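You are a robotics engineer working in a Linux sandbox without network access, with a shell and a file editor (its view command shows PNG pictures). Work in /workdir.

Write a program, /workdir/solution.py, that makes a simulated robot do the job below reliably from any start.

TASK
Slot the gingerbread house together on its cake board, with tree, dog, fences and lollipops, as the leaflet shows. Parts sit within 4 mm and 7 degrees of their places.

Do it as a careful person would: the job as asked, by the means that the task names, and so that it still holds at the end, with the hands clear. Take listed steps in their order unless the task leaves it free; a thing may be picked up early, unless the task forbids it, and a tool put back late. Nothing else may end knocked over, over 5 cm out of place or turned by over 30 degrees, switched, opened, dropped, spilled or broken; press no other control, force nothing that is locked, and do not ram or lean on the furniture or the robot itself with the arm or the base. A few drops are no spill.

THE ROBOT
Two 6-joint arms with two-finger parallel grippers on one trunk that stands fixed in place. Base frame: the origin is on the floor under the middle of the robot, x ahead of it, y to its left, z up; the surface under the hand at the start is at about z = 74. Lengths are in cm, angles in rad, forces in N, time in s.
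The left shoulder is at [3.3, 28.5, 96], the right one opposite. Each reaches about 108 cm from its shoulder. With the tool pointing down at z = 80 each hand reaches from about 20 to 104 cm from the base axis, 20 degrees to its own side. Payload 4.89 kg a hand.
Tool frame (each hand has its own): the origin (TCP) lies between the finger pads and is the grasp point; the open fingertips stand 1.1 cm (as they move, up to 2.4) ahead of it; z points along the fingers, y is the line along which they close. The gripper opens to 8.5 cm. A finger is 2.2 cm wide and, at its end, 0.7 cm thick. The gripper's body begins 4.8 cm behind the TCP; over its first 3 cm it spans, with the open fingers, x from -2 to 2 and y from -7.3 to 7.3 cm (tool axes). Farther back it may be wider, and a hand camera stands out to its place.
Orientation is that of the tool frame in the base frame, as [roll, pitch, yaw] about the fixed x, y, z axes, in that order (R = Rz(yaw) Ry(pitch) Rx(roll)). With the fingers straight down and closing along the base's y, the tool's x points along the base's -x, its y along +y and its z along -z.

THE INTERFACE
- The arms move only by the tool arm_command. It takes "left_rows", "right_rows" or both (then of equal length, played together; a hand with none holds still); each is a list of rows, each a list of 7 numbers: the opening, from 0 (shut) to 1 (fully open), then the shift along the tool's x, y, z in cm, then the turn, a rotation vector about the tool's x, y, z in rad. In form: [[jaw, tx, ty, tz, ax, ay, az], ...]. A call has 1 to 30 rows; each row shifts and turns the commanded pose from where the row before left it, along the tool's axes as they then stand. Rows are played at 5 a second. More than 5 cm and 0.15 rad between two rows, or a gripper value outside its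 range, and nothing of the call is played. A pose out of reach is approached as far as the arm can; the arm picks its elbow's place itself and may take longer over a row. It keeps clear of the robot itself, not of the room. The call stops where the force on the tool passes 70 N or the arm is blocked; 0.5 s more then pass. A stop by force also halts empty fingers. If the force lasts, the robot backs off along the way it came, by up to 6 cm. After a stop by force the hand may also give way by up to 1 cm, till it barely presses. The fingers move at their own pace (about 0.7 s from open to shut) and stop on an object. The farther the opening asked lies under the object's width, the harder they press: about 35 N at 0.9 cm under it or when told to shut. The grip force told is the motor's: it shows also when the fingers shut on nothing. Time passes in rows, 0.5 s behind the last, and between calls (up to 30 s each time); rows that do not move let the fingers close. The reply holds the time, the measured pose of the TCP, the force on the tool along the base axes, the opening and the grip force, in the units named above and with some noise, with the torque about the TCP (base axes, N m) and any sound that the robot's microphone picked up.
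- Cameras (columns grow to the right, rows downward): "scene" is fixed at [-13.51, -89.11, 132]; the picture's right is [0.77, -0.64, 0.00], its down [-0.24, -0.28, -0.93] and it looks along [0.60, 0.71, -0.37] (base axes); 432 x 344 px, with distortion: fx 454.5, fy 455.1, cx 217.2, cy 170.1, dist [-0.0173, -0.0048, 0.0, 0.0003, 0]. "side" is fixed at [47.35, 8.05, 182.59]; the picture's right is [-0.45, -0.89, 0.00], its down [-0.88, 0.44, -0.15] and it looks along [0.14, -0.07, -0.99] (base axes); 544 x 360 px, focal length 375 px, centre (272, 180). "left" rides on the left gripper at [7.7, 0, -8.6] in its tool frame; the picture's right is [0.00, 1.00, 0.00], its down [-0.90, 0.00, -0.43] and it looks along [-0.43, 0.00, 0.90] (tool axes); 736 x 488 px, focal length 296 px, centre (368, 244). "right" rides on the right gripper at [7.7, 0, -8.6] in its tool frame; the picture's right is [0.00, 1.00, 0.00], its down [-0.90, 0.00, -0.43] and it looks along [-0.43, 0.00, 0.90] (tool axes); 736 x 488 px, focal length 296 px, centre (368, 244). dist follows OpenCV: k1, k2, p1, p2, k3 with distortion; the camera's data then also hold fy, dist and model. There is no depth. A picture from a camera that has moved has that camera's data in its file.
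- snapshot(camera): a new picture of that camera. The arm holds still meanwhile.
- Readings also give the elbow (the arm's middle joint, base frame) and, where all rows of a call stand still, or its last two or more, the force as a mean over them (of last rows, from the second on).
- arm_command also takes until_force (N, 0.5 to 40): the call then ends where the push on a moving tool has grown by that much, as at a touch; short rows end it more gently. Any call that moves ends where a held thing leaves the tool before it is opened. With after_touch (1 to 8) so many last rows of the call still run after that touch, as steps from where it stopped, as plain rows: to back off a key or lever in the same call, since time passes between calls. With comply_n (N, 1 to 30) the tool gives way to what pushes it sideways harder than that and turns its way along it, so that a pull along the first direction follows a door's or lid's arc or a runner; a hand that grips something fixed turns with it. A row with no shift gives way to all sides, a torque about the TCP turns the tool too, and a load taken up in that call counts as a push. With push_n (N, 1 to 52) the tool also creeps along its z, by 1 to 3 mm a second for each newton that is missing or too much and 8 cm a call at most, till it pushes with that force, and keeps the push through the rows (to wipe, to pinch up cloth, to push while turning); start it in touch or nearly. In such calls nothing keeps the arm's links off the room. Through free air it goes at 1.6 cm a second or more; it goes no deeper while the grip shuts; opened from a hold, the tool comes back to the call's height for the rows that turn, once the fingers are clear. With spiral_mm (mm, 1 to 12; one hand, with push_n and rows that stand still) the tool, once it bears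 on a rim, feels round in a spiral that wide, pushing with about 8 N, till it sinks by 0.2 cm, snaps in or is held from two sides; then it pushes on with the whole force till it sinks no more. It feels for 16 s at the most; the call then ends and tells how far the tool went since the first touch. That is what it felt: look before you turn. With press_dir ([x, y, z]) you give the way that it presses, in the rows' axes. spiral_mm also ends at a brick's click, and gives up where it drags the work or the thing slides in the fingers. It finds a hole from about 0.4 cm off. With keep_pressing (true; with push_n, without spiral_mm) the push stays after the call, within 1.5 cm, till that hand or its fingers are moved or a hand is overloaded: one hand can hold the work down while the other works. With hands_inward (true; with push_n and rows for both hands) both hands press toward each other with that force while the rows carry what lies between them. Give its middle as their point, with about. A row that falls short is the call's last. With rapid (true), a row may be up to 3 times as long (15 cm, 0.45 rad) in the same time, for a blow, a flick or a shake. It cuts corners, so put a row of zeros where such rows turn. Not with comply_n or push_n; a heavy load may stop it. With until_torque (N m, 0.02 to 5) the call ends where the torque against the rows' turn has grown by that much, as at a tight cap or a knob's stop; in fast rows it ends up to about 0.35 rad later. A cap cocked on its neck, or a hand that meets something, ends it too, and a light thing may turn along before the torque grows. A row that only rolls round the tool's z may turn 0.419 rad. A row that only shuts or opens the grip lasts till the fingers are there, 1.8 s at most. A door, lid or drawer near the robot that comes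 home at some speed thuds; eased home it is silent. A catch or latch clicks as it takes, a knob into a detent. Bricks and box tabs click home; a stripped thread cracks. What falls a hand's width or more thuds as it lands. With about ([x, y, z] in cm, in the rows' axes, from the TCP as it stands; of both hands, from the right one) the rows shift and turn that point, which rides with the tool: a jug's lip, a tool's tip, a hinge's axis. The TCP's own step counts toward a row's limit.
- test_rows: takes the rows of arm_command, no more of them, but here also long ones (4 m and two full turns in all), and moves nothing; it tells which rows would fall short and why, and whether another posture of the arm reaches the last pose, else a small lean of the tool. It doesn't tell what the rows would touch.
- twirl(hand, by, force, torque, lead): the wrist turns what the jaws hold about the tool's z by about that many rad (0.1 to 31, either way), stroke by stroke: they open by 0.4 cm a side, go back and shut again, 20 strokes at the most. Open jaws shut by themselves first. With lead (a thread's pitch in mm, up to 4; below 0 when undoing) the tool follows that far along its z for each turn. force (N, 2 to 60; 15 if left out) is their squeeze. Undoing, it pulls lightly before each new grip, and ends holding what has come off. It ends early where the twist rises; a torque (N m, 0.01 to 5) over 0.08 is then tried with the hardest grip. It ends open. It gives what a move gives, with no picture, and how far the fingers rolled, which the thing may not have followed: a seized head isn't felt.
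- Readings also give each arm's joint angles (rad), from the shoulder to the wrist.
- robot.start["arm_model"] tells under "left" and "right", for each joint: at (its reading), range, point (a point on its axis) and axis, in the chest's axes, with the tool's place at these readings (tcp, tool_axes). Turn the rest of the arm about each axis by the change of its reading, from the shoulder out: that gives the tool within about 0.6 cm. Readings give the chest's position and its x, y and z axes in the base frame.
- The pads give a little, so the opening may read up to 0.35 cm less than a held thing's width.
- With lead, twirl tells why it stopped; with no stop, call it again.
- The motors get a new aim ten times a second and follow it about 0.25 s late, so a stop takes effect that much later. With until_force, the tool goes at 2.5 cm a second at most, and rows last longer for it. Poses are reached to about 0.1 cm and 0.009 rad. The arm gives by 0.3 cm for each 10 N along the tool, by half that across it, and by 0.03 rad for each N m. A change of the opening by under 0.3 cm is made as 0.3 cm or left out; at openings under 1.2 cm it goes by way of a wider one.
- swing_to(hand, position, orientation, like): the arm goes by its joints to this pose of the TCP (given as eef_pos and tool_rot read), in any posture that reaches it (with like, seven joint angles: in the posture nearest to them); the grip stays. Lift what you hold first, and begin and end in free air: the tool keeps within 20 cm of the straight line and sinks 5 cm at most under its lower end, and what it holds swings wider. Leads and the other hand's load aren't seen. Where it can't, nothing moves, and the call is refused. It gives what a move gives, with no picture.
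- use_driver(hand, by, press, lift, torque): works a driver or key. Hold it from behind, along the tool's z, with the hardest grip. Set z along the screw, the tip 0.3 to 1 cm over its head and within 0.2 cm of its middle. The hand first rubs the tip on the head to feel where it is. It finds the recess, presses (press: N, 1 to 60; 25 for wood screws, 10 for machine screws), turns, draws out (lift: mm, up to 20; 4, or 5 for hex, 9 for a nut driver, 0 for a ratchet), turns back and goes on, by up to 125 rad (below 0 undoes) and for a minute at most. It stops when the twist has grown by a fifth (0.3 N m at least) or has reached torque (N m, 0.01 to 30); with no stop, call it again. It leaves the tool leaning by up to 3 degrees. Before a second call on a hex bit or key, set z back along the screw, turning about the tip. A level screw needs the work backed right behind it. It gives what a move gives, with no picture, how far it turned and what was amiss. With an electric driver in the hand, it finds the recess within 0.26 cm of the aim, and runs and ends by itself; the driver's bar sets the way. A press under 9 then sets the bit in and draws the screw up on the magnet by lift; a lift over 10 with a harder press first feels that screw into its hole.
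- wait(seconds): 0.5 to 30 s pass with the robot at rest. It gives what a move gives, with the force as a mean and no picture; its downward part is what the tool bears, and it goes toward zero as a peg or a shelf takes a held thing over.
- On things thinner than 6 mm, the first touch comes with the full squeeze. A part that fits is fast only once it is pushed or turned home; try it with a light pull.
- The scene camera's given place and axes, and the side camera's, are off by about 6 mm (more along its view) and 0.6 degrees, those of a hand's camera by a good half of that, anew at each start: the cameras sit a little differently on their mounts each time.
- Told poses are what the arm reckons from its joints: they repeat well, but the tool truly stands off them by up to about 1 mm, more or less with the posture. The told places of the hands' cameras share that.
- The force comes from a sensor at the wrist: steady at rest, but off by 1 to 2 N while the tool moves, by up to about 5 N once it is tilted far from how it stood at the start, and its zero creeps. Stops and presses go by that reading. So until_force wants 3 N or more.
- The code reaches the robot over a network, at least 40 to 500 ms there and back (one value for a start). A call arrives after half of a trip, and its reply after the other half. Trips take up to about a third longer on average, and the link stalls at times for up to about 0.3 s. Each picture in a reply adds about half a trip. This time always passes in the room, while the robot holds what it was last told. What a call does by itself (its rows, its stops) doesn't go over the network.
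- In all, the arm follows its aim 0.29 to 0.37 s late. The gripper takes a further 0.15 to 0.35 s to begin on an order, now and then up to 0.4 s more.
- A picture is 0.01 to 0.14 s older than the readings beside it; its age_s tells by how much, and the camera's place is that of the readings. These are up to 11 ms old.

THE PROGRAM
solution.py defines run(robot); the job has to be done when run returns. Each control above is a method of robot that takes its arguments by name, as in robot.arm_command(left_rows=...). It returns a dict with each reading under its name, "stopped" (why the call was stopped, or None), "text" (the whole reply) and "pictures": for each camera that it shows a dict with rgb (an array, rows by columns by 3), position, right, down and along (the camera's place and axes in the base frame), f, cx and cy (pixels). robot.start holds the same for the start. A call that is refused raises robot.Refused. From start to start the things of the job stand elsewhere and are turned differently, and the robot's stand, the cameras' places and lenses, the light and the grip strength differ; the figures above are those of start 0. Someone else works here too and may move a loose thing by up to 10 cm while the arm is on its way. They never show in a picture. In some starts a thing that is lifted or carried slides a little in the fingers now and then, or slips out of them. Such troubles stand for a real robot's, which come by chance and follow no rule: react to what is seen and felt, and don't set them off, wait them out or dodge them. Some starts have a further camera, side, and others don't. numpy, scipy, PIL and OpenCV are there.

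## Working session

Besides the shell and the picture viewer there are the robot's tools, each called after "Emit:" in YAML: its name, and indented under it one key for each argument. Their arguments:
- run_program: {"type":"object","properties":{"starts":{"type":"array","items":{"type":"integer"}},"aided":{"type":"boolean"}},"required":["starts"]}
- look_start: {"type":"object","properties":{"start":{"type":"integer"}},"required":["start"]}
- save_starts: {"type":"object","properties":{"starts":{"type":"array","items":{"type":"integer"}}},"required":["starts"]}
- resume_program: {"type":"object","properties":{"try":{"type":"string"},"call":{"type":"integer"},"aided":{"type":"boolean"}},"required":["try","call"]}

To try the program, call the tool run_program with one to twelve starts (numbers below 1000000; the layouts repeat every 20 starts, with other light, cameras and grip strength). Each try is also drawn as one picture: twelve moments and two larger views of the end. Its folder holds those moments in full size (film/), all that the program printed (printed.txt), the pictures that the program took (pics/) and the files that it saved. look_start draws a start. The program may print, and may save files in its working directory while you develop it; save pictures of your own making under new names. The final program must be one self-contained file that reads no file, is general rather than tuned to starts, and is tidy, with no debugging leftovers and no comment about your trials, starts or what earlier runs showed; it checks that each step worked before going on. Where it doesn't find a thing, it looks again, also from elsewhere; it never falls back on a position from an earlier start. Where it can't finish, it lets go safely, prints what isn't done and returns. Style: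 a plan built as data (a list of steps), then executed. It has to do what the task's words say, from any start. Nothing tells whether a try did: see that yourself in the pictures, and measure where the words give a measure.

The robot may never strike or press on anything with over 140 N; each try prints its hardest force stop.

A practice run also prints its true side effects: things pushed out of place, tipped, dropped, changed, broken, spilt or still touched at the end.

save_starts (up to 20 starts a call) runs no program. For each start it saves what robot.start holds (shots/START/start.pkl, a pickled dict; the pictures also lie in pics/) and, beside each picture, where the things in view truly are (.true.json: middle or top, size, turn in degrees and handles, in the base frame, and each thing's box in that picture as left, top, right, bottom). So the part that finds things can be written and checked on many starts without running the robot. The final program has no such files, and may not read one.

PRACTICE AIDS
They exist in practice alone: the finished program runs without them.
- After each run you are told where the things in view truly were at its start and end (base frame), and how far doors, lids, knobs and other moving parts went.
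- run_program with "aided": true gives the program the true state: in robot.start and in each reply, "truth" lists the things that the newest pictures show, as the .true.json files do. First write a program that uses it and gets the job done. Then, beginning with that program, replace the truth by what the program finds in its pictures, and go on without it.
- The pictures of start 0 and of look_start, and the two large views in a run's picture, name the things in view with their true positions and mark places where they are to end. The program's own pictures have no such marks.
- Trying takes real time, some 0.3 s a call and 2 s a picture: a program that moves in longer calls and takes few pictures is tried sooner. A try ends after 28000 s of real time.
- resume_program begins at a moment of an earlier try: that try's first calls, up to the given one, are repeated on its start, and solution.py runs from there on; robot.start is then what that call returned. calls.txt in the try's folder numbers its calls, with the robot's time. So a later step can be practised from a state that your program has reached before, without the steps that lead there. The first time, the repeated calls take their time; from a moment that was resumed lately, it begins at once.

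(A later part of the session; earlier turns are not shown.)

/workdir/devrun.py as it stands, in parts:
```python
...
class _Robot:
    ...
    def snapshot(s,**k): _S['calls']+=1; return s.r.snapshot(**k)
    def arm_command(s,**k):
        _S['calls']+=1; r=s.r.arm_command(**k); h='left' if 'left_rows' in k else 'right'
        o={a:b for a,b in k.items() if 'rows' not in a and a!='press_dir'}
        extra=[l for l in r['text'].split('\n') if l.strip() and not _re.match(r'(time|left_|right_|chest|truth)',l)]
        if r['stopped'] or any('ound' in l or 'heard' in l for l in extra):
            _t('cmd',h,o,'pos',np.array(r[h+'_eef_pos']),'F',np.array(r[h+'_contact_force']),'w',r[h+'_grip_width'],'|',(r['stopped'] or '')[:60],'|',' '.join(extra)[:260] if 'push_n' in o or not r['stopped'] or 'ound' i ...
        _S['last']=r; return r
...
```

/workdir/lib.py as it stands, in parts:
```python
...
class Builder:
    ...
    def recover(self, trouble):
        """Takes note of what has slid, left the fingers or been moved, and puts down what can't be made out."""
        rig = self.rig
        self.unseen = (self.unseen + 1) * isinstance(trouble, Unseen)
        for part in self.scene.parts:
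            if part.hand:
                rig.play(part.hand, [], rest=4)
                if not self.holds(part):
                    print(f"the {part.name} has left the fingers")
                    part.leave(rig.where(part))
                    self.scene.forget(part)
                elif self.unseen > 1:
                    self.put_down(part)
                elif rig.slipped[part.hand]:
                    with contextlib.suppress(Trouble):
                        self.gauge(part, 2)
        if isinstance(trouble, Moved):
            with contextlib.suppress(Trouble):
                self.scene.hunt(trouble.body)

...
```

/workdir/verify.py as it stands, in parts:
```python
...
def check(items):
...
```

View /workdir/pics/a.png

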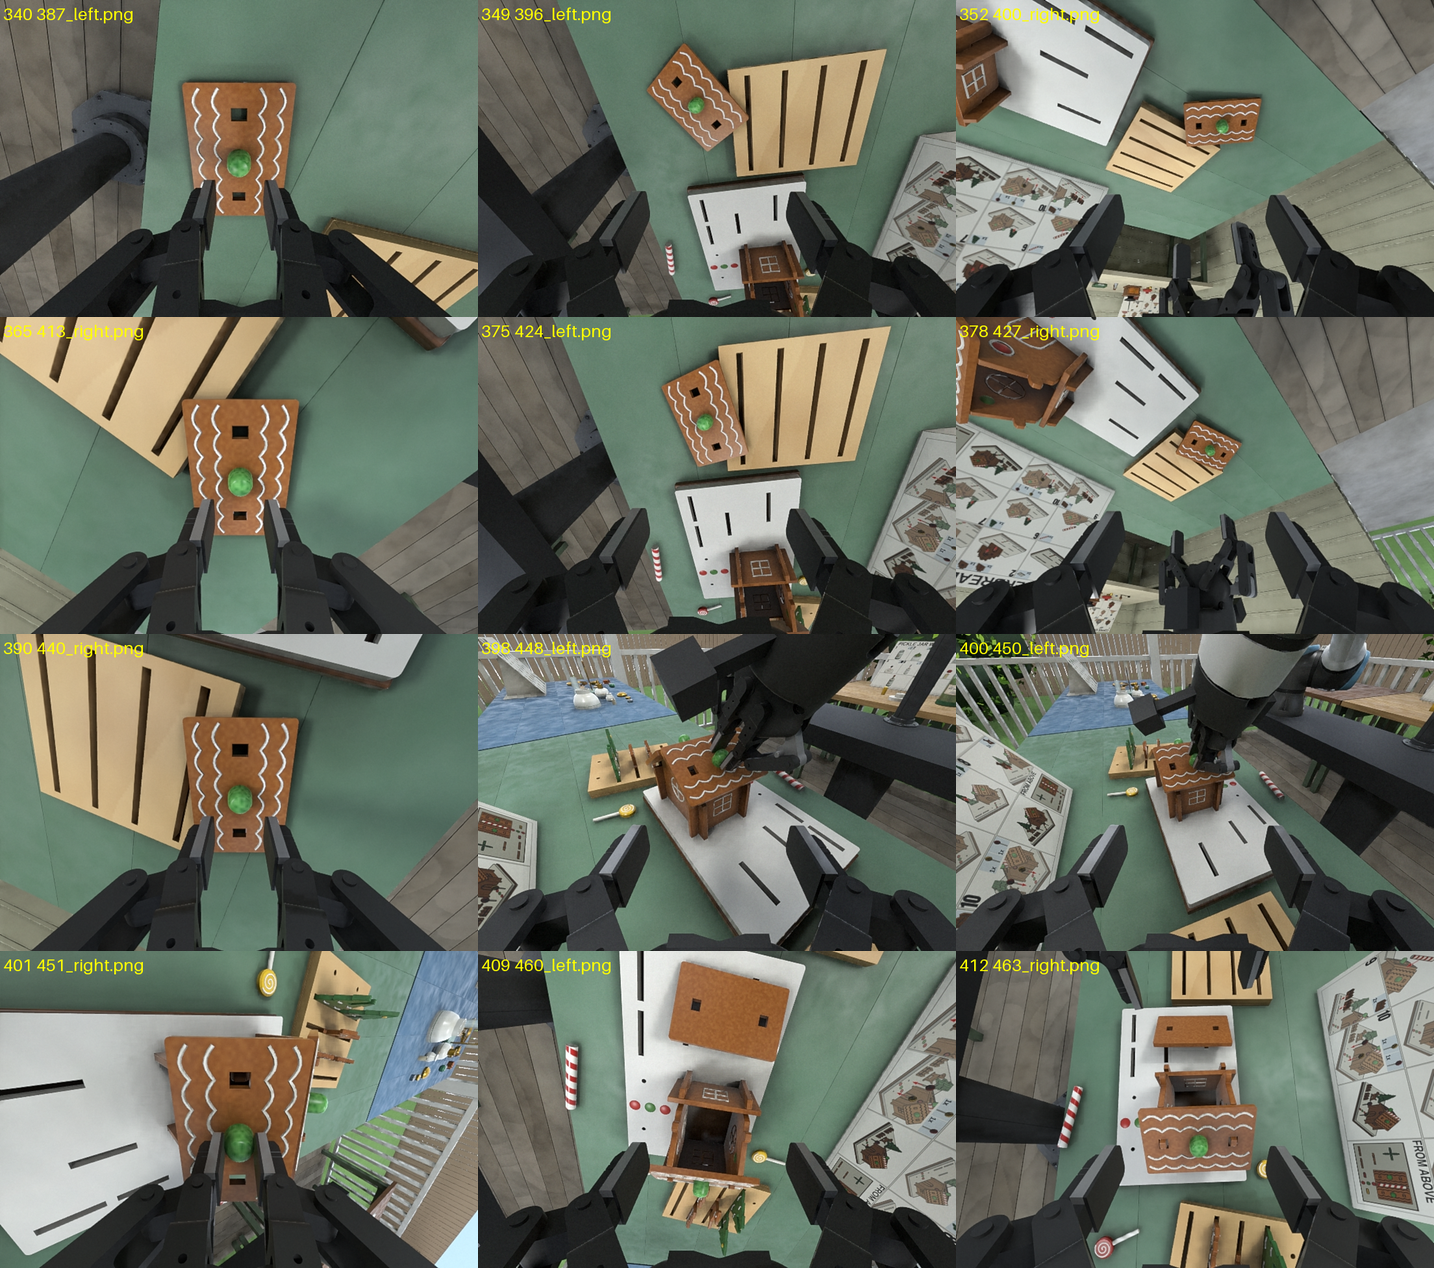

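```bash
cd /workdir && cat verify.py | head -40; for d in runs/03[0-9]* runs/04*; do n=$(grep -c "has left the fingers" $d/printed.txt); i=$(grep -c "injected" $d/printed.txt); [ $n -gt 0 ] && echo "$d inj=$i: $(grep 'has left the fingers' $d/printed.txt | sed 's/ has left the fingers//;s/the //' | tr '\n' ',')"; done; ls -d runs/03[0-9]* runs/04* | wc -l; cat devrun.py
```

```text
"""verify.py FILE: lines 'N: <truly, at the end text>' -> worst offset from the seats"""
import sys,re,itertools
from lib import *
NAME={'wall':'gingerbread wall','dog':'gingerbread dog','fence':'gingerbread fence'}
_,parts=new_kit(); solid={p.name:p.solid for p in parts}
def check(items):
    _,c,yaw=[i for i in items if i[0]=='cake board'][0]
    B=shift(c[0],c[1],76.6)@turn(yaw*DEG*Z); out=[]
    for st in PLAN:
        m=carry(B@st.seat,solid[st.part].middle); T=[i for i in items if i[0]==NAME.get(st.part,st.part)]
        if not T: out.append((9,99,st.part+' MISSING')); continue
        t=min(T,key=lambda i:np.linalg.norm(i[1]-m)); P=B@st.seat
        want=np.degrees(np.arctan2(P[1,0],P[0,0])); per=360 if st.part=='dog' else 180
        out.append((np.linalg.norm(t[1]-m),abs((t[2]-want+per/2)%per-per/2),st.part))
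    a=max(out); b=max(out,key=lambda o:o[1])
    return f"worst {a[0]*10:.1f} mm ({a[2]}), {b[1]:.0f} deg ({b[2]})"
if __name__=='__main__':
    for l in open(sys.argv[1]):
        if ':' not in l: continue
        n,t=l.split(':',1)
        items=[(a.strip(),np.array(eval(b)),float(c)) for a,b,c in re.findall(r'([a-z ]+) middle (\[.*?\]), turned (\S+) degrees',t)]
        print(n,check(items))
runs/030_start14 inj=0: pointed tree half,
runs/030_start9 inj=0: yellow lollipop,
runs/038_start32 inj=0: red lollipop,
runs/039_start41 inj=5: wall,roof panel,peppermint stick,pointed tree half,fence,
runs/039_start43 inj=3: pointed tree half,red lollipop,
runs/039_start45 inj=3: wall,roof panel,yellow lollipop,
runs/039_start46 inj=3: wall,roof panel,fence,
runs/039_start47 inj=1: wall,
runs/041_start51 inj=0: fence,
runs/043_start89 inj=0: roof panel,roof panel,roof panel,forked tree half,
52
import pickle as _pk, time as _tm, re as _re, traceback as _tb
np.set_printoptions(precision=2,suppress=True,linewidth=200)
_LOG=[]; _S=dict(calls=0,depth=0,rig=None,builder=None); _F=open('trace.txt','w')
def _t(*a): print(f"[{_S['calls']}]"+' '*_S['depth'],*a,file=_F,flush=True)
def _d(a,b):
    s=to_step(inverse(a)@b); return f"{s[:3].round(2)}{np.degrees(s[3:]).round(1)}".replace('  ',' ')
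def _desc(s): return f"{s.hand[0]}{'' if s.place is None else '/%d'%np.degrees(np.arccos(-s.tool[2,2].clip(-1,1)))}:w{s.grip.pinch.width}:{s.cost:.1f}+{s.crowding or 0:.1f}"
class _Robot:
    def __init__(s,r): s.r=r; s.start=r.start; s.Refused=r.Refused
    def snapshot(s,**k): _S['calls']+=1; return s.r.snapshot(**k)
    def arm_command(s,**k):
        _S['calls']+=1; r=s.r.arm_command(**k); h='left' if 'left_rows' in k else 'right'
        o={a:b for a,b in k.items() if 'rows' not in a and a!='press_dir'}
        extra=[l for l in r['text'].split('\n') if l.strip() and not _re.match(r'(time|left_|right_|chest|truth)',l)]
        if r['stopped'] or any('ound' in l or 'heard' in l for l in extra):
            _t('cmd',h,o,'pos',np.array(r[h+'_eef_pos']),'F',np.array(r[h+'_contact_force']),'w',r[h+'_grip_width'],'|',(r['stopped'] or '')[:60],'|',' '.join(extra)[:260] if 'push_n' in o or not r['stopped'] or 'ound' in r['text'] else '')
        _S['last']=r; return r
_oldview=Rig.view
def _view(self,hand,picture=None):
    v=_oldview(self,hand,picture); sc=_S['builder'].scene
    _LOG.append(dict(hand=hand,call=_S['calls'] if picture is None else 0,f=v.focal,tools=v.tools,openings=v.openings,mount=v.mount.pose.copy(),nominal=self.nominal[hand],gains=v.mount.gains,time=self.reading['time'],
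        bodies=[(k,b.name,b.pose.copy(),b.hand,b in self.bodies) for k,b in enumerate([sc.board,sc.leaflet]+sc.racks+sc.parts) if b.pose is not None],truth=self.reading.get('truth')))
    v.number=len(_LOG)-1
    return v
Rig.view=_view
_oldfit=fit
def fit(views,free,*a,**k):
    first={b:b.pose for b in free}; m=_oldfit(views,free,*a,**k)
    _t('fit',[v.number for v in views] if len(views)<7 else len(views),*[f"{b.name} {m[b].found}/{m[b].expected}={m[b].share:.2f} {_d(first[b],b.pose)}" for b in free])
    return m
def _wrap(cls,name,before=None,after=None):
    old=getattr(cls,name)
    def new(s,*a,**k):
        _t(name,*(before(s,*a,**k) if before else ())); _S['depth']+=1
        try: r=old(s,*a,**k)
        except Trouble as e: _t('TROUBLE',e); raise
        finally: _S['depth']-=1
        if after: _t(' ->',*after(s,r,*a,**k))
        return r
    setattr(cls,name,new)
def _truth(rig,body):
    key={'wall':'gingerbread wall','dog':'gingerbread dog','fence':'gingerbread fence'}.get(body.name,body.name)
    T=[t for t in rig.reading.get('truth') or [] if t['name']==key]
    if not T or body.pose is None: return ()
    m=carry(rig.where(body),body.solid.middle); t=min(T,key=lambda t:np.linalg.norm(m-t['centre']))
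    return 'vs truth',(m-t['centre']).round(2),'tilt',t['tilt']
_n=lambda s,*a,**k:[x.name for x in a if isinstance(x,Body)]+[x for x in a if isinstance(x,str)]
_wrap(Builder,'carry_out',lambda s,st:(st.part,'t=%.0f cpu=%.0f'%(s.rig.reading['time'],_tm.process_time())))
_oldchain=Planner.course
def _chain(s,part,step):
    t=_tm.process_time(); r=_oldchain(s,part,step)
    import sys
    if sys._getframe(1).f_code.co_name in('pick_up','deliver'): _t('chain','' if r[0] is step else 'STOPOVER',*map(_desc,r[1] or ()),'cpu %.1f'%(_tm.process_time()-t))
    return r
Planner.course=_chain
_oldplay=Rig.play
def _play(s,hand,poses,*a,**k):
    r=_oldplay(s,hand,poses,*a,**k)
    if not r and poses and not s.reading['stopped']: _t('SHORT',hand,_d(poses[-1],s.tool(hand)),s.force(hand),len(poses),a,k,s.reading['text'][-400:].replace('\n',' '))
    return r
Rig.play=_play
_oldpinch=Builder.pinch
def _pinch(s,hand,*a):
    c=_S['calls']; T=s.rig.tool(hand); f=s.rig.force(hand); e=_d(s.rig.aim[hand],T); seq=[]; so=s.rig.set_opening
    def spy(h,o):
        r=so(h,o)
        if o<a[0].width: seq.append(f"{o:.2f}>{s.rig.opening(h)}/{s.rig.grip_force(h)}"+'!'*(not r))
        return r
    s.rig.set_opening=spy
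    try: r=_oldpinch(s,hand,*a)
    finally: del s.rig.set_opening
    _t('seq',*seq); _t('pinch',r,'tries',(_S['calls']-c+1)//2,'err before',e,'moved',_d(T,s.rig.tool(hand)),'dF',(s.rig.force(hand)-f).round(1)); return r
Builder.pinch=_pinch
_wrap(Scene,'line_up',None,lambda s,r,v,p,h:_truth(s.rig,p)); _wrap(Builder,'put_down',_n)
_oldgrasp=Builder.grasp
def _grasp(s,hand,part,grip,goal,opening):
    rig=s.rig; line=rig.line; notes=[]
    def spy(h,*a,**k):
        r=line(h,*a,**k); notes.append(f"{(rig.tool(h)-goal)[:3,3].round(2)}F{rig.force(h)}".replace('  ',' ')); return r
    rig.line=spy
    try: return _oldgrasp(s,hand,part,grip,goal,opening)
    finally: del rig.line; _t('approach',*notes)
Builder.grasp=_grasp
_wrap(Builder,'grasp',_n,lambda s,r,h,*a:('width',s.rig.opening(h),'grip',s.rig.grip_force(h),s.rig.force(h)))
_wrap(Builder,'lay_down',_n,lambda s,r,*a:(r,)); _wrap(Builder,'set_in',_n,lambda s,r,*a:(r,))
_wrap(Builder,'hand_over',_n); _wrap(Builder,'draw_clear',_n)
_oldlower=Builder.lower
def _lower(s,part,step,goal):
    rig=s.rig; seat=goal@part.pose; notes=[]; play=rig.play; hand=part.hand; f0=rig.force(hand)
    def spy(h,poses,*a,**k):
        r=play(h,poses,*a,**k)
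        if k.get('rest'):
            st=to_step(inverse(seat)@rig.where(part)); f=(rig.force(h)-f0)@seat[:3,:3]
            notes.append(f"    {st[0]:5.2f} {st[1]:5.2f} {st[2]:5.2f} rot {np.degrees(st[3:]).round(2)} F {f.round(1)} g {rig.grip_force(h)}")
        return r
    rig.play=spy; _t('lower',part.name)
    try: return _oldlower(s,part,step,goal)
    finally: del rig.play; print('\n'.join(notes),file=_F,flush=True)
Builder.lower=_lower
_wrap(Builder,'is_seated',_n,lambda s,r,v,p:(r,*_truth(s.rig,p)))
_wrap(Builder,'inspect'); _wrap(Builder,'recover')
_wrap(Scene,'locate',_n,lambda s,r,p:(p.middle,*_truth(s.rig,p)))
_wrap(Scene,'hunt',_n); _wrap(Scene,'find_holder',_n,lambda s,r,v,b:(r,)); _wrap(Scene,'find_part',_n,lambda s,r,v,p:(r,*_truth(s.rig,p)))
_wrap(Rig,'full_grip',None,lambda s,r,h:(r,)); _wrap(Scene,'sighted',None,lambda s,r,v,p:(_d(s.rig.where(p),r),))
_wrap(Scene,'has_moved',_n,lambda s,r,*a:(r,))
_wrap(Scene,'gauge',_n,lambda s,r,v,p,**k:(*_truth(s.rig,p),*(('bite %.2f'%p.bite(),) if p.kind.slight else ())))
_wrap(Scene,'survey',None,lambda s,r:('leaflet',None if s.leaflet.pose is None else (s.leaflet.middle,np.degrees(to_step(s.leaflet.pose)[5])),*_truth(s.rig,s.leaflet),[_d(s.rig.nominal[h],s.rig.mounts[h].pose) for h in HANDS]))
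_init=Builder.__init__
def _newinit(s,robot,plan): _S['builder']=s; _init(s,robot,plan)
Builder.__init__=_newinit
_run=run
def run(robot):
    try: _run(_Robot(robot))
    except Exception: _t(_tb.format_exc()); raise
    finally: _t('end cpu',_tm.process_time()); _pk.dump(_LOG,open('log.pkl','wb'))
_oldcreep=creep
def creep(*a):
    r=_oldcreep(*a); _t('creep %.2f'%r); return r
_oldplant=Builder.plant
def _plant(s,part,step,goal):
    global _oldlower
    keep,_oldlower=_oldlower,_oldplant
    try: return _lower(s,part,step,goal)
    finally: _oldlower=keep
Builder.plant=_plant
```

```bash
cd /workdir && cp solution.py solution_043.py && cat > v2.py <<'E'
"""v2.py FILE: lines 'N: x y yaw | x y z yaw | ...' in the order of the reply"""
import sys
from verify import *
N=['cake board','window gable','door gable','gingerbread wall','gingerbread wall','roof panel','roof panel','peppermint stick','forked tree half','pointed tree half','gingerbread dog','gingerbread fence','gingerbread fence','red lollipop','yellow lollipop']
for l in open(sys.argv[1]):
    n,t=l.split(':'); v=[list(map(float,p.split())) for p in t.split('|')]; assert len(v)==15,n
    print(n,check([(a,np.array(p[:-1]),p[-1]) for a,p in zip(N,v)]))
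E
cat > e043.txt <<'E'
81: 63.7 2.0 -84|71.0 -3.4 81.8 96|63.1 -4.2 81.8 96|66.5 1.7 80.1 -174|67.6 -9.4 80.1 -174|66.6 0.6 86.9 96|67.6 -8.1 86.9 96|67.0 -3.8 89.3 96|67.8 13.0 79.4 96|67.8 12.9 81.3 5|60.7 9.4 78.6 -85|55.0 6.1 77.5 95|54.3 12.9 77.5 96|56.1 -0.4 78.9 96|56.9 -8.9 78.9 95
82: 68.8 13.6 177|62.4 7.2 81.8 177|62.8 15.1 81.8 177|68.2 10.8 80.1 87|57.0 11.5 80.1 87|67.0 10.9 86.9 177|58.2 11.3 86.9 -3|62.6 11.2 89.3 -3|79.0 7.8 79.4 177|79.1 7.8 81.3 -94|76.6 15.3 78.6 176|74.3 21.4 77.5 -3|81.0 21.1 77.5 -4|67.6 21.5 78.9 -4|58.9 21.8 78.9 -3
83: 61.8 4.2 -93|68.3 -2.2 81.8 87|60.3 -1.8 81.8 87|64.5 3.6 80.1 177|64.0 -7.6 80.1 177|64.5 2.4 86.9 87|64.1 -6.3 86.9 -93|64.3 -2.0 89.3 -93|67.5 14.5 79.4 -93|67.5 14.4 81.3 177|60.0 12.0 78.6 -94|53.8 9.6 77.5 -93|54.2 16.4 77.5 -93|53.9 3.0 78.9 87|53.5 -5.8 78.9 88
84: 63.4 1.9 169|56.3 -3.7 81.8 169|57.8 4.1 81.8 -11|62.5 -0.8 80.1 79|51.6 1.2 80.1 79|61.3 -0.7 86.9 -11|52.7 0.9 86.9 169|57.0 0.2 89.3 -11|72.7 -5.1 79.4 -10|72.7 -5.1 81.3 80|71.3 2.7 78.6 169|69.8 9.0 77.5 -10|76.5 7.8 77.5 -10|63.1 9.8 78.9 169|54.6 11.5 78.9 -10
85: 63.6 2.5 175|57.1 -3.8 81.8 -5|57.8 4.1 81.8 -5|63.0 -0.3 80.1 -95|51.9 0.6 80.1 -95|61.8 -0.2 86.9 -5|53.1 0.6 86.9 175|57.4 0.1 89.3 -5|73.6 -3.5 79.4 176|73.5 -3.6 81.3 86|71.5 4.1 78.6 176|69.2 10.3 77.5 -4|76.0 9.7 77.5 175|62.6 10.2 78.9 -5|53.8 11.1 78.9 -4
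87: 75.5 6.6 -89|82.4 0.7 81.8 -89|74.5 0.5 81.8 -89|78.3 6.2 80.1 1|78.5 -5.0 80.1 1|78.3 5.0 86.9 -89|78.5 -3.8 86.9 -89|78.4 0.6 89.3 -89|80.6 17.2 79.4 91|80.6 17.1 81.3 -179|73.2 14.3 78.6 -89|67.3 11.5 77.5 -89|67.1 18.3 77.5 -89|67.7 4.9 78.9 91|67.9 -3.9 78.9 91
88: 65.4 0.8 18|69.0 9.1 81.8 -162|71.5 1.5 81.8 -162|64.9 3.6 80.1 108|75.5 7.1 80.1 108|74.4 6.7 86.9 -162|66.1 4.0 86.9 18|70.2 5.4 89.3 -162|53.8 2.6 79.4 18|53.8 2.6 81.3 108|58.8 -3.6 78.6 18|63.2 -8.5 77.5 -162|56.7 -10.6 77.5 18|69.3 -6.3 78.9 -163|77.7 -3.4 78.9 -162
90: 69.3 3.2 91|62.4 9.0 81.8 91|70.4 9.2 81.8 91|66.5 3.5 80.1 -179|66.2 14.7 80.1 -179|66.2 13.5 86.9 -89|66.5 4.7 86.9 -89|66.3 9.1 89.3 91|64.4 -7.4 79.4 91|64.4 -7.4 81.3 1|71.7 -4.4 78.6 92|77.7 -1.6 77.5 92|77.8 -8.4 77.5 91|77.1 5.0 78.9 91|76.9 13.8 78.9 -88
99: 70.2 8.0 -161|66.7 -0.4 81.8 -161|64.1 7.2 81.8 -161|70.6 5.2 80.1 109|60.1 1.6 80.1 109|69.6 4.8 86.9 19|61.2 2.0 86.9 -161|65.4 3.5 89.3 -161|81.8 6.4 79.4 -161|81.8 6.5 81.3 109|76.8 12.5 78.6 -161|78.7 19.5 77.5 18|72.3 17.3 77.5 -161|66.2 14.8 78.9 19|58.1 12.0 78.9 19
E
python3 v2.py e043.txt; grep -h -A14 "grasp roof" runs/041*/trace.txt | grep -E "seq|-> width" | awk '{$1="";print}' | cut -c1-110 | head -50; grep -h -A1 full_grip runs/041*/trace.txt | grep -- '->' | awk '{printf "%s ",$3}'; cat devres.py
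```

```text
81 worst 2.9 mm (yellow lollipop), 1 deg (pointed tree half)
82 worst 1.6 mm (fence), 1 deg (pointed tree half)
83 worst 1.0 mm (forked tree half), 1 deg (dog)
84 worst 2.3 mm (roof panel), 1 deg (forked tree half)
85 worst 2.3 mm (red lollipop), 1 deg (forked tree half)
87 worst 1.2 mm (door gable), 0 deg (door gable)
88 worst 1.8 mm (red lollipop), 1 deg (red lollipop)
90 worst 1.4 mm (fence), 1 deg (dog)
99 worst 2.7 mm (yellow lollipop), 1 deg (fence)
 seq 1.82>2.01/5.8
 -> width 2.01 grip 5.8 [0.5 0.2 0.8]
 seq 1.82>2.01/4.9
 -> width 2.01 grip 4.9 [ 0.8 -0.3 0.2]
 seq 1.82>1.96/4.6
 -> width 1.96 grip 4.6 [0.6 0.6 0.5]
 seq 1.82>2.0/4.5
 -> width 2.0 grip 4.5 [0.4 1.2 0.1]
 seq 1.82>1.95/3.9
 -> width 1.95 grip 3.9 [0.1 0.3 1.2]
 seq 1.82>2.0/4.6
 -> width 2.0 grip 4.6 [-0.4 -0.9 0.9]
 seq 1.82>2.0/5.1
 -> width 2.0 grip 5.1 [-0.2 -0.2 0.9]
 seq 1.82>2.0/4.4
 -> width 2.0 grip 4.4 [-0.2 -0.8 0.1]
 seq 1.82>2.0/4.7
 -> width 2.0 grip 4.7 [-0.7 -0.1 1.2]
 seq 1.82>2.0/5.7
 -> width 2.0 grip 5.7 [ 2. -0.4 0.9]
 seq 1.82>1.96/7.3
 -> width 1.96 grip 7.3 [-0.5 0.7 1.4]
 seq 1.82>2.0/4.3
 -> width 2.0 grip 4.3 [0.9 0.3 0.9]
 seq 1.82>2.01/3.7
 -> width 2.01 grip 3.7 [0.8 0.3 0.9]
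 seq 1.82>2.01/5.5
 -> width 2.01 grip 5.5 [0.4 0.6 0.8]
 seq 1.82>1.99/6.2
 -> width 1.99 grip 6.2 [-0.4 -0.4 0. ]
 seq 1.82>1.96/7.4
 -> width 1.96 grip 7.4 [-1. 0.5 -1. ]
 seq 1.82>1.98/6.0
 -> width 1.98 grip 6.0 [-0.9 1. -1.5]
 seq 1.82>1.98/5.3
 -> width 1.98 grip 5.3 [ 0.9 -0.7 0.6]
 seq 1.82>2.0/4.6
 -> width 2.0 grip 4.6 [ 1.6 -0.8 -1.5]
 seq 1.82>1.96/6.3
 -> width 1.96 grip 6.3 [-0.7 1.2 0.2]
25.0 24.9 17.3 17.5 21.5 15.4 19.9 19.0 22.9 22.7 28.3 21.6 28.7 22.6 32.6 31.9 26.5 20.5 26.3 25.4 def _restore(robot):
    s=dict(robot.start); s['arm_model']=_STATE['arm_model']; s['pictures']={}
    for h,c in _STATE['cams'].items():
        C=from_reading(s[h+'_eef_pos'],s[h+'_tool_rot'])@np.array(c['nominal'])
        s['pictures'][h]=dict(rgb=np.zeros((488,736,3),np.uint8),f=c['f'],cx=368,cy=244,down=C[:3,1],along=C[:3,2],position=C[:3,3])
    robot.start=s; b=Builder(robot,PLAN); sc=b.scene; b.strength=dict.fromkeys(HANDS,_STATE['strength'])
    for h,c in _STATE['cams'].items(): b.rig.mounts[h]=Mount(np.array(c['mount']),.15,np.float32(c['gains']))
    allb=[sc.board,sc.leaflet]+sc.racks+sc.parts
    sc.table=cv2.convexHull(np.float32([(38,-56),(38,56),(125,56),(125,-56)]))
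    for i,n,p,hd,known in _STATE['bodies']:
        x=allb[i]; x.pose=np.array(p); x.name=n; x.hand=hd
        if known: b.rig.bodies.append(x)
    for p in sc.parts:
        if p.pose is None: continue
        if p.hand:
            q=p.pose; g=min(p.kind.grips,key=lambda g:np.dot(gap(g.tool,inverse(q)),(1,3))); p.take(p.hand,replace(g,tool=inverse(q)))
            b.rig.order[p.hand]=g.pinch.width-g.pinch.under; continue
        if p.rack and not is_near(p.pose,p.rack.pose@p.slot,1,4): p.packed=False
        for st in PLAN:
            if st.part==p.name and np.linalg.norm((sc.board.pose@st.seat-p.pose)[:3,3])<.7: p.step=st
    return b
def _go(b):
    for step in b.undone(): b.carry_out(step)
    b.inspect()
def _run(robot):
    b=_restore(robot)
    try: _go(b)
    except Trouble as e: print('Stopping',e)
    b.finish(); print('undone',[s.part for s in b.undone()])
```

```bash
cd /workdir && cat > exp15.py <<'E'
def run(robot):
    def show(tag,r):
        T=[t for t in r.get('truth') or [] if t['name']=='roof panel' and t['centre'][1]>15]
        print(tag,r['time'],r['left_eef_pos'],r['left_tool_rot'],'w',r['left_grip_width'],'g',r['left_grasp_force'],'F',r['left_contact_force'],(r.get('stopped') or '')[:50],[(t['centre'],t['tilt'],t['yaw']) for t in T])
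    show('start',robot.start); j=1.82/8.5
    r=robot.arm_command(left_rows=[[j,0,0,-.5,0,0,0]]*5+[[j,0,0,0,0,0,0]]*2); show('lift',r)
    show('pic',robot.snapshot(camera='left'))
    for k in range(8):
        r=robot.arm_command(left_rows=[[j,0,0,-1.0 if k<2 else 0,0,0,0]]*1+[[j,(2.3 if k%2 else -2.3)*(k>1),0,0,0,0,.1*(k>1)*(-1)**k]]*3); show('move',r)
        if r['stopped']: break
    show('pic',robot.snapshot(camera='left'))
    for h in ('right',):
        r=robot.arm_command(right_rows=[[0,0,0,0,0,0,0]]*5); print('strength',r['right_grasp_force'])
E
cp exp15.py solution.py
```

```text
(no output)
```

Emit:
resume_program:
  try: "043_start89"
  call: 343
  aided: true

```text
start 89: the program crashed; ended at 919 s after 2 calls; force stops 0; side effects: gingerhouse roof is still touched; picture: runs/044_start89/film.png
truly, at the start (base frame, cm): cake board middle [59.3, -0.2, 75.3], turned -89.0 degrees; window gable middle [75.3, 26.5, 81.1], turned -90.0 degrees; door gable middle [70.3, 26.6, 81.1], turned -90.0 degrees; gingerbread wall middle [60.3, 26.6, 78.0], turned -90.0 degrees; gingerbread wall middle [65.3, 26.6, 78.0], turned -90.0 degrees; roof panel middle [46.2, 39.3, 75.3], turned -164.0 degrees; roof panel middle [46.8, -37.0, 75.3], turned -10.0 degrees; peppermint stick middle [39.7, -4.8, 74.7], turned 171.0 degrees; forked tree half middle [72.5, -26.3, 78.7], turned -101.0 degrees; pointed tree half middle [71.1, -34.0, 79.2], turned -101.0 degrees; gingerbread dog middle [67.9, -29.2, 77.8], turned -101.0 degrees; gingerbread fence middle [64.7, -24.8, 76.7], turned -101.0 degrees; gingerbread fence middle [63.2, -32.5, 76.7], turned -101.0 degrees; red lollipop middle [49.4, -25.2, 74.5], turned -67.0 degrees;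 yellow lollipop middle [76.3, -14.7, 74.5], turned -99.0 degrees; biscuit rack middle [67.8, 26.6, 75.0], turned -90.0 degrees
truly, at the end (base frame, cm): cake board middle [59.3, -0.2, 75.3], turned -89.0 degrees; window gable middle [66.3, -5.9, 81.8], turned -88.0 degrees; door gable middle [58.3, -6.1, 81.8], turned -88.0 degrees; gingerbread wall middle [62.4, -11.6, 80.1], turned -178.0 degrees; gingerbread wall middle [62.2, -0.5, 80.1], turned 1.0 degrees; roof panel middle [46.2, 39.4, 77.8], turned -164.0 degrees; roof panel middle [62.4, -10.4, 86.9], turned 91.0 degrees; peppermint stick middle [39.7, -4.8, 74.7], turned 171.0 degrees; forked tree half middle [72.5, -26.3, 78.7], turned -101.0 degrees; pointed tree half middle [71.1, -34.0, 79.2], turned -101.0 degrees; gingerbread dog middle [67.9, -29.2, 77.8], turned -101.0 degrees; gingerbread fence middle [64.7, -24.8, 76.7], turned -101.0 degrees; gingerbread fence middle [63.2, -32.5, 76.7], turned -101.0 degrees; red lollipop middle [49.4, -25.2, 74.5], turned -67.0 degrees; yellow lollipop middle [76.3, -14.7, 74.5], turned -99.0 degrees; biscuit rack middle [67.8, 26.6, 75.0], turned -90.0 degrees
start 916.5 [46.3, 39.32, 77.27] [3.141, -0.003, 1.843] w 2.0 g 5.4 F [1.0, 0.1, 0.1]  [([46.3, 39.4, 75.3], 0, -164.0)]
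lift 918.7 [46.28, 39.31, 79.81] [3.141, -0.003, 1.843] w 2.0 g 5.1 F [1.0, 0.3, -0.7]  [([46.2, 39.4, 77.8], 0, -164.0)]
Traceback (most recent call last):
  File "solution.py", line 7, in run
    show('pic',robot.snapshot(camera='left'))
    ~~~~^^^^^^^^^^^^^^^^^^^^^^^^^^^^^^^^^^^^^
  File "solution.py", line 4, in show
    print(tag,r['time'],r['left_eef_pos'],r['left_tool_rot'],'w',r['left_grip_width'],'g',r['left_grasp_force'],'F',r['left_contact_force'],(r.get('stopped') or '')[:50],[(t['centre'],t['tilt'],t['yaw']) for t in T])
              ~^^^^^^^^
KeyError: 'time'
```

```bash
cd /workdir && sed -i "s/show('pic',robot.snapshot(camera='left'))/robot.snapshot(camera='left')/" exp15.py && cp exp15.py solution.py
```

```text
(no output)
```

Emit:
resume_program:
  try: "043_start89"
  call: 343
  aided: true

```text
start 89: the program ran to its end; ended at 935 s after 12 calls; force stops 0; side effects: gingerhouse roof is still touched; picture: runs/045_start89/film.png
truly, at the start (base frame, cm): cake board middle [59.3, -0.2, 75.3], turned -89.0 degrees; window gable middle [75.3, 26.5, 81.1], turned -90.0 degrees; door gable middle [70.3, 26.6, 81.1], turned -90.0 degrees; gingerbread wall middle [60.3, 26.6, 78.0], turned -90.0 degrees; gingerbread wall middle [65.3, 26.6, 78.0], turned -90.0 degrees; roof panel middle [46.2, 39.3, 75.3], turned -164.0 degrees; roof panel middle [46.8, -37.0, 75.3], turned -10.0 degrees; peppermint stick middle [39.7, -4.8, 74.7], turned 171.0 degrees; forked tree half middle [72.5, -26.3, 78.7], turned -101.0 degrees; pointed tree half middle [71.1, -34.0, 79.2], turned -101.0 degrees; gingerbread dog middle [67.9, -29.2, 77.8], turned -101.0 degrees; gingerbread fence middle [64.7, -24.8, 76.7], turned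 -101.0 degrees; gingerbread fence middle [63.2, -32.5, 76.7], turned -101.0 degrees; red lollipop middle [49.4, -25.2, 74.5], turned -67.0 degrees; yellow lollipop middle [76.3, -14.7, 74.5], turned -99.0 degrees; biscuit rack middle [67.8, 26.6, 75.0], turned -90.0 degrees
truly, at the end (base frame, cm): cake board middle [59.3, -0.2, 75.3], turned -89.0 degrees; window gable middle [66.3, -5.9, 81.8], turned -88.0 degrees; door gable middle [58.3, -6.1, 81.8], turned -88.0 degrees; gingerbread wall middle [62.4, -11.6, 80.1], turned -178.0 degrees; gingerbread wall middle [62.2, -0.5, 80.1], turned 1.0 degrees; roof panel middle [48.3, 39.6, 79.8], turned -164.0 degrees; roof panel middle [62.4, -10.4, 86.9], turned 91.0 degrees; peppermint stick middle [39.7, -4.8, 74.7], turned 171.0 degrees; forked tree half middle [72.5, -26.3, 78.7], turned -101.0 degrees; pointed tree half middle [71.1, -34.0, 79.2], turned -101.0 degrees; gingerbread dog middle [67.9, -29.2, 77.8], turned -101.0 degrees; gingerbread fence middle [64.7, -24.8, 76.7], turned -101.0 degrees; gingerbread fence middle [63.2, -32.5, 76.7], turned -101.0 degrees; red lollipop middle [49.4, -25.2, 74.5], turned -67.0 degrees; yellow lollipop middle [76.3, -14.7, 74.5], turned -99.0 degrees; biscuit rack middle [67.8, 26.6, 75.0], turned -90.0 degrees
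start 916.5 [46.3, 39.32, 77.27] [3.141, -0.003, 1.843] w 2.0 g 5.4 F [1.0, 0.1, 0.1]  [([46.3, 39.4, 75.3], 0, -164.0)]
lift 918.7 [46.28, 39.31, 79.81] [3.141, -0.003, 1.843] w 2.0 g 5.1 F [1.0, 0.3, -0.7]  [([46.2, 39.4, 77.8], 0, -164.0)]
move 920.5 [46.28, 39.3, 80.75] [3.141, -0.003, 1.843] w 2.0 g 4.7 F [1.0, -0.3, -0.6]  [([46.2, 39.4, 78.8], 0, -164.0)]
move 922.1 [46.27, 39.33, 81.8] [3.141, -0.003, 1.843] w 2.0 g 5.2 F [1.5, 0.4, -1.1]  [([46.2, 39.4, 79.9], 0, -164.0)]
move 923.7 [47.42, 32.44, 81.72] [-3.14, -0.004, 1.543] w 2.0 g 4.8 F [1.2, 0.5, 0.0]  [([47.4, 32.5, 79.8], 0, 179.0)]
move 925.3 [46.98, 39.45, 81.77] [3.142, -0.003, 1.846] w 2.0 g 4.2 F [0.4, -0.5, -0.9]  [([46.9, 39.5, 79.8], 0, -164.0)]
move 926.8 [48.11, 32.56, 81.68] [-3.14, -0.003, 1.543] w 2.0 g 5.1 F [0.8, 1.0, -0.9]  [([48.1, 32.6, 79.7], 0, 179.0)]
move 928.4 [47.58, 39.43, 81.75] [-3.142, -0.004, 1.848] w 2.0 g 5.0 F [0.8, 0.0, -0.5]  [([47.6, 39.5, 79.8], 0, -164.0)]
move 930.0 [48.81, 32.66, 81.79] [-3.14, -0.007, 1.543] w 2.0 g 4.7 F [1.2, 0.6, -0.6]  [([48.8, 32.7, 79.8], 0, 179.0)]
move 931.5 [48.31, 39.55, 81.77] [-3.14, 0.0, 1.846] w 2.0 g 5.3 F [1.0, -0.1, -1.0]  [([48.3, 39.6, 79.8], 0, -164.0)]
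strength 23.7
```

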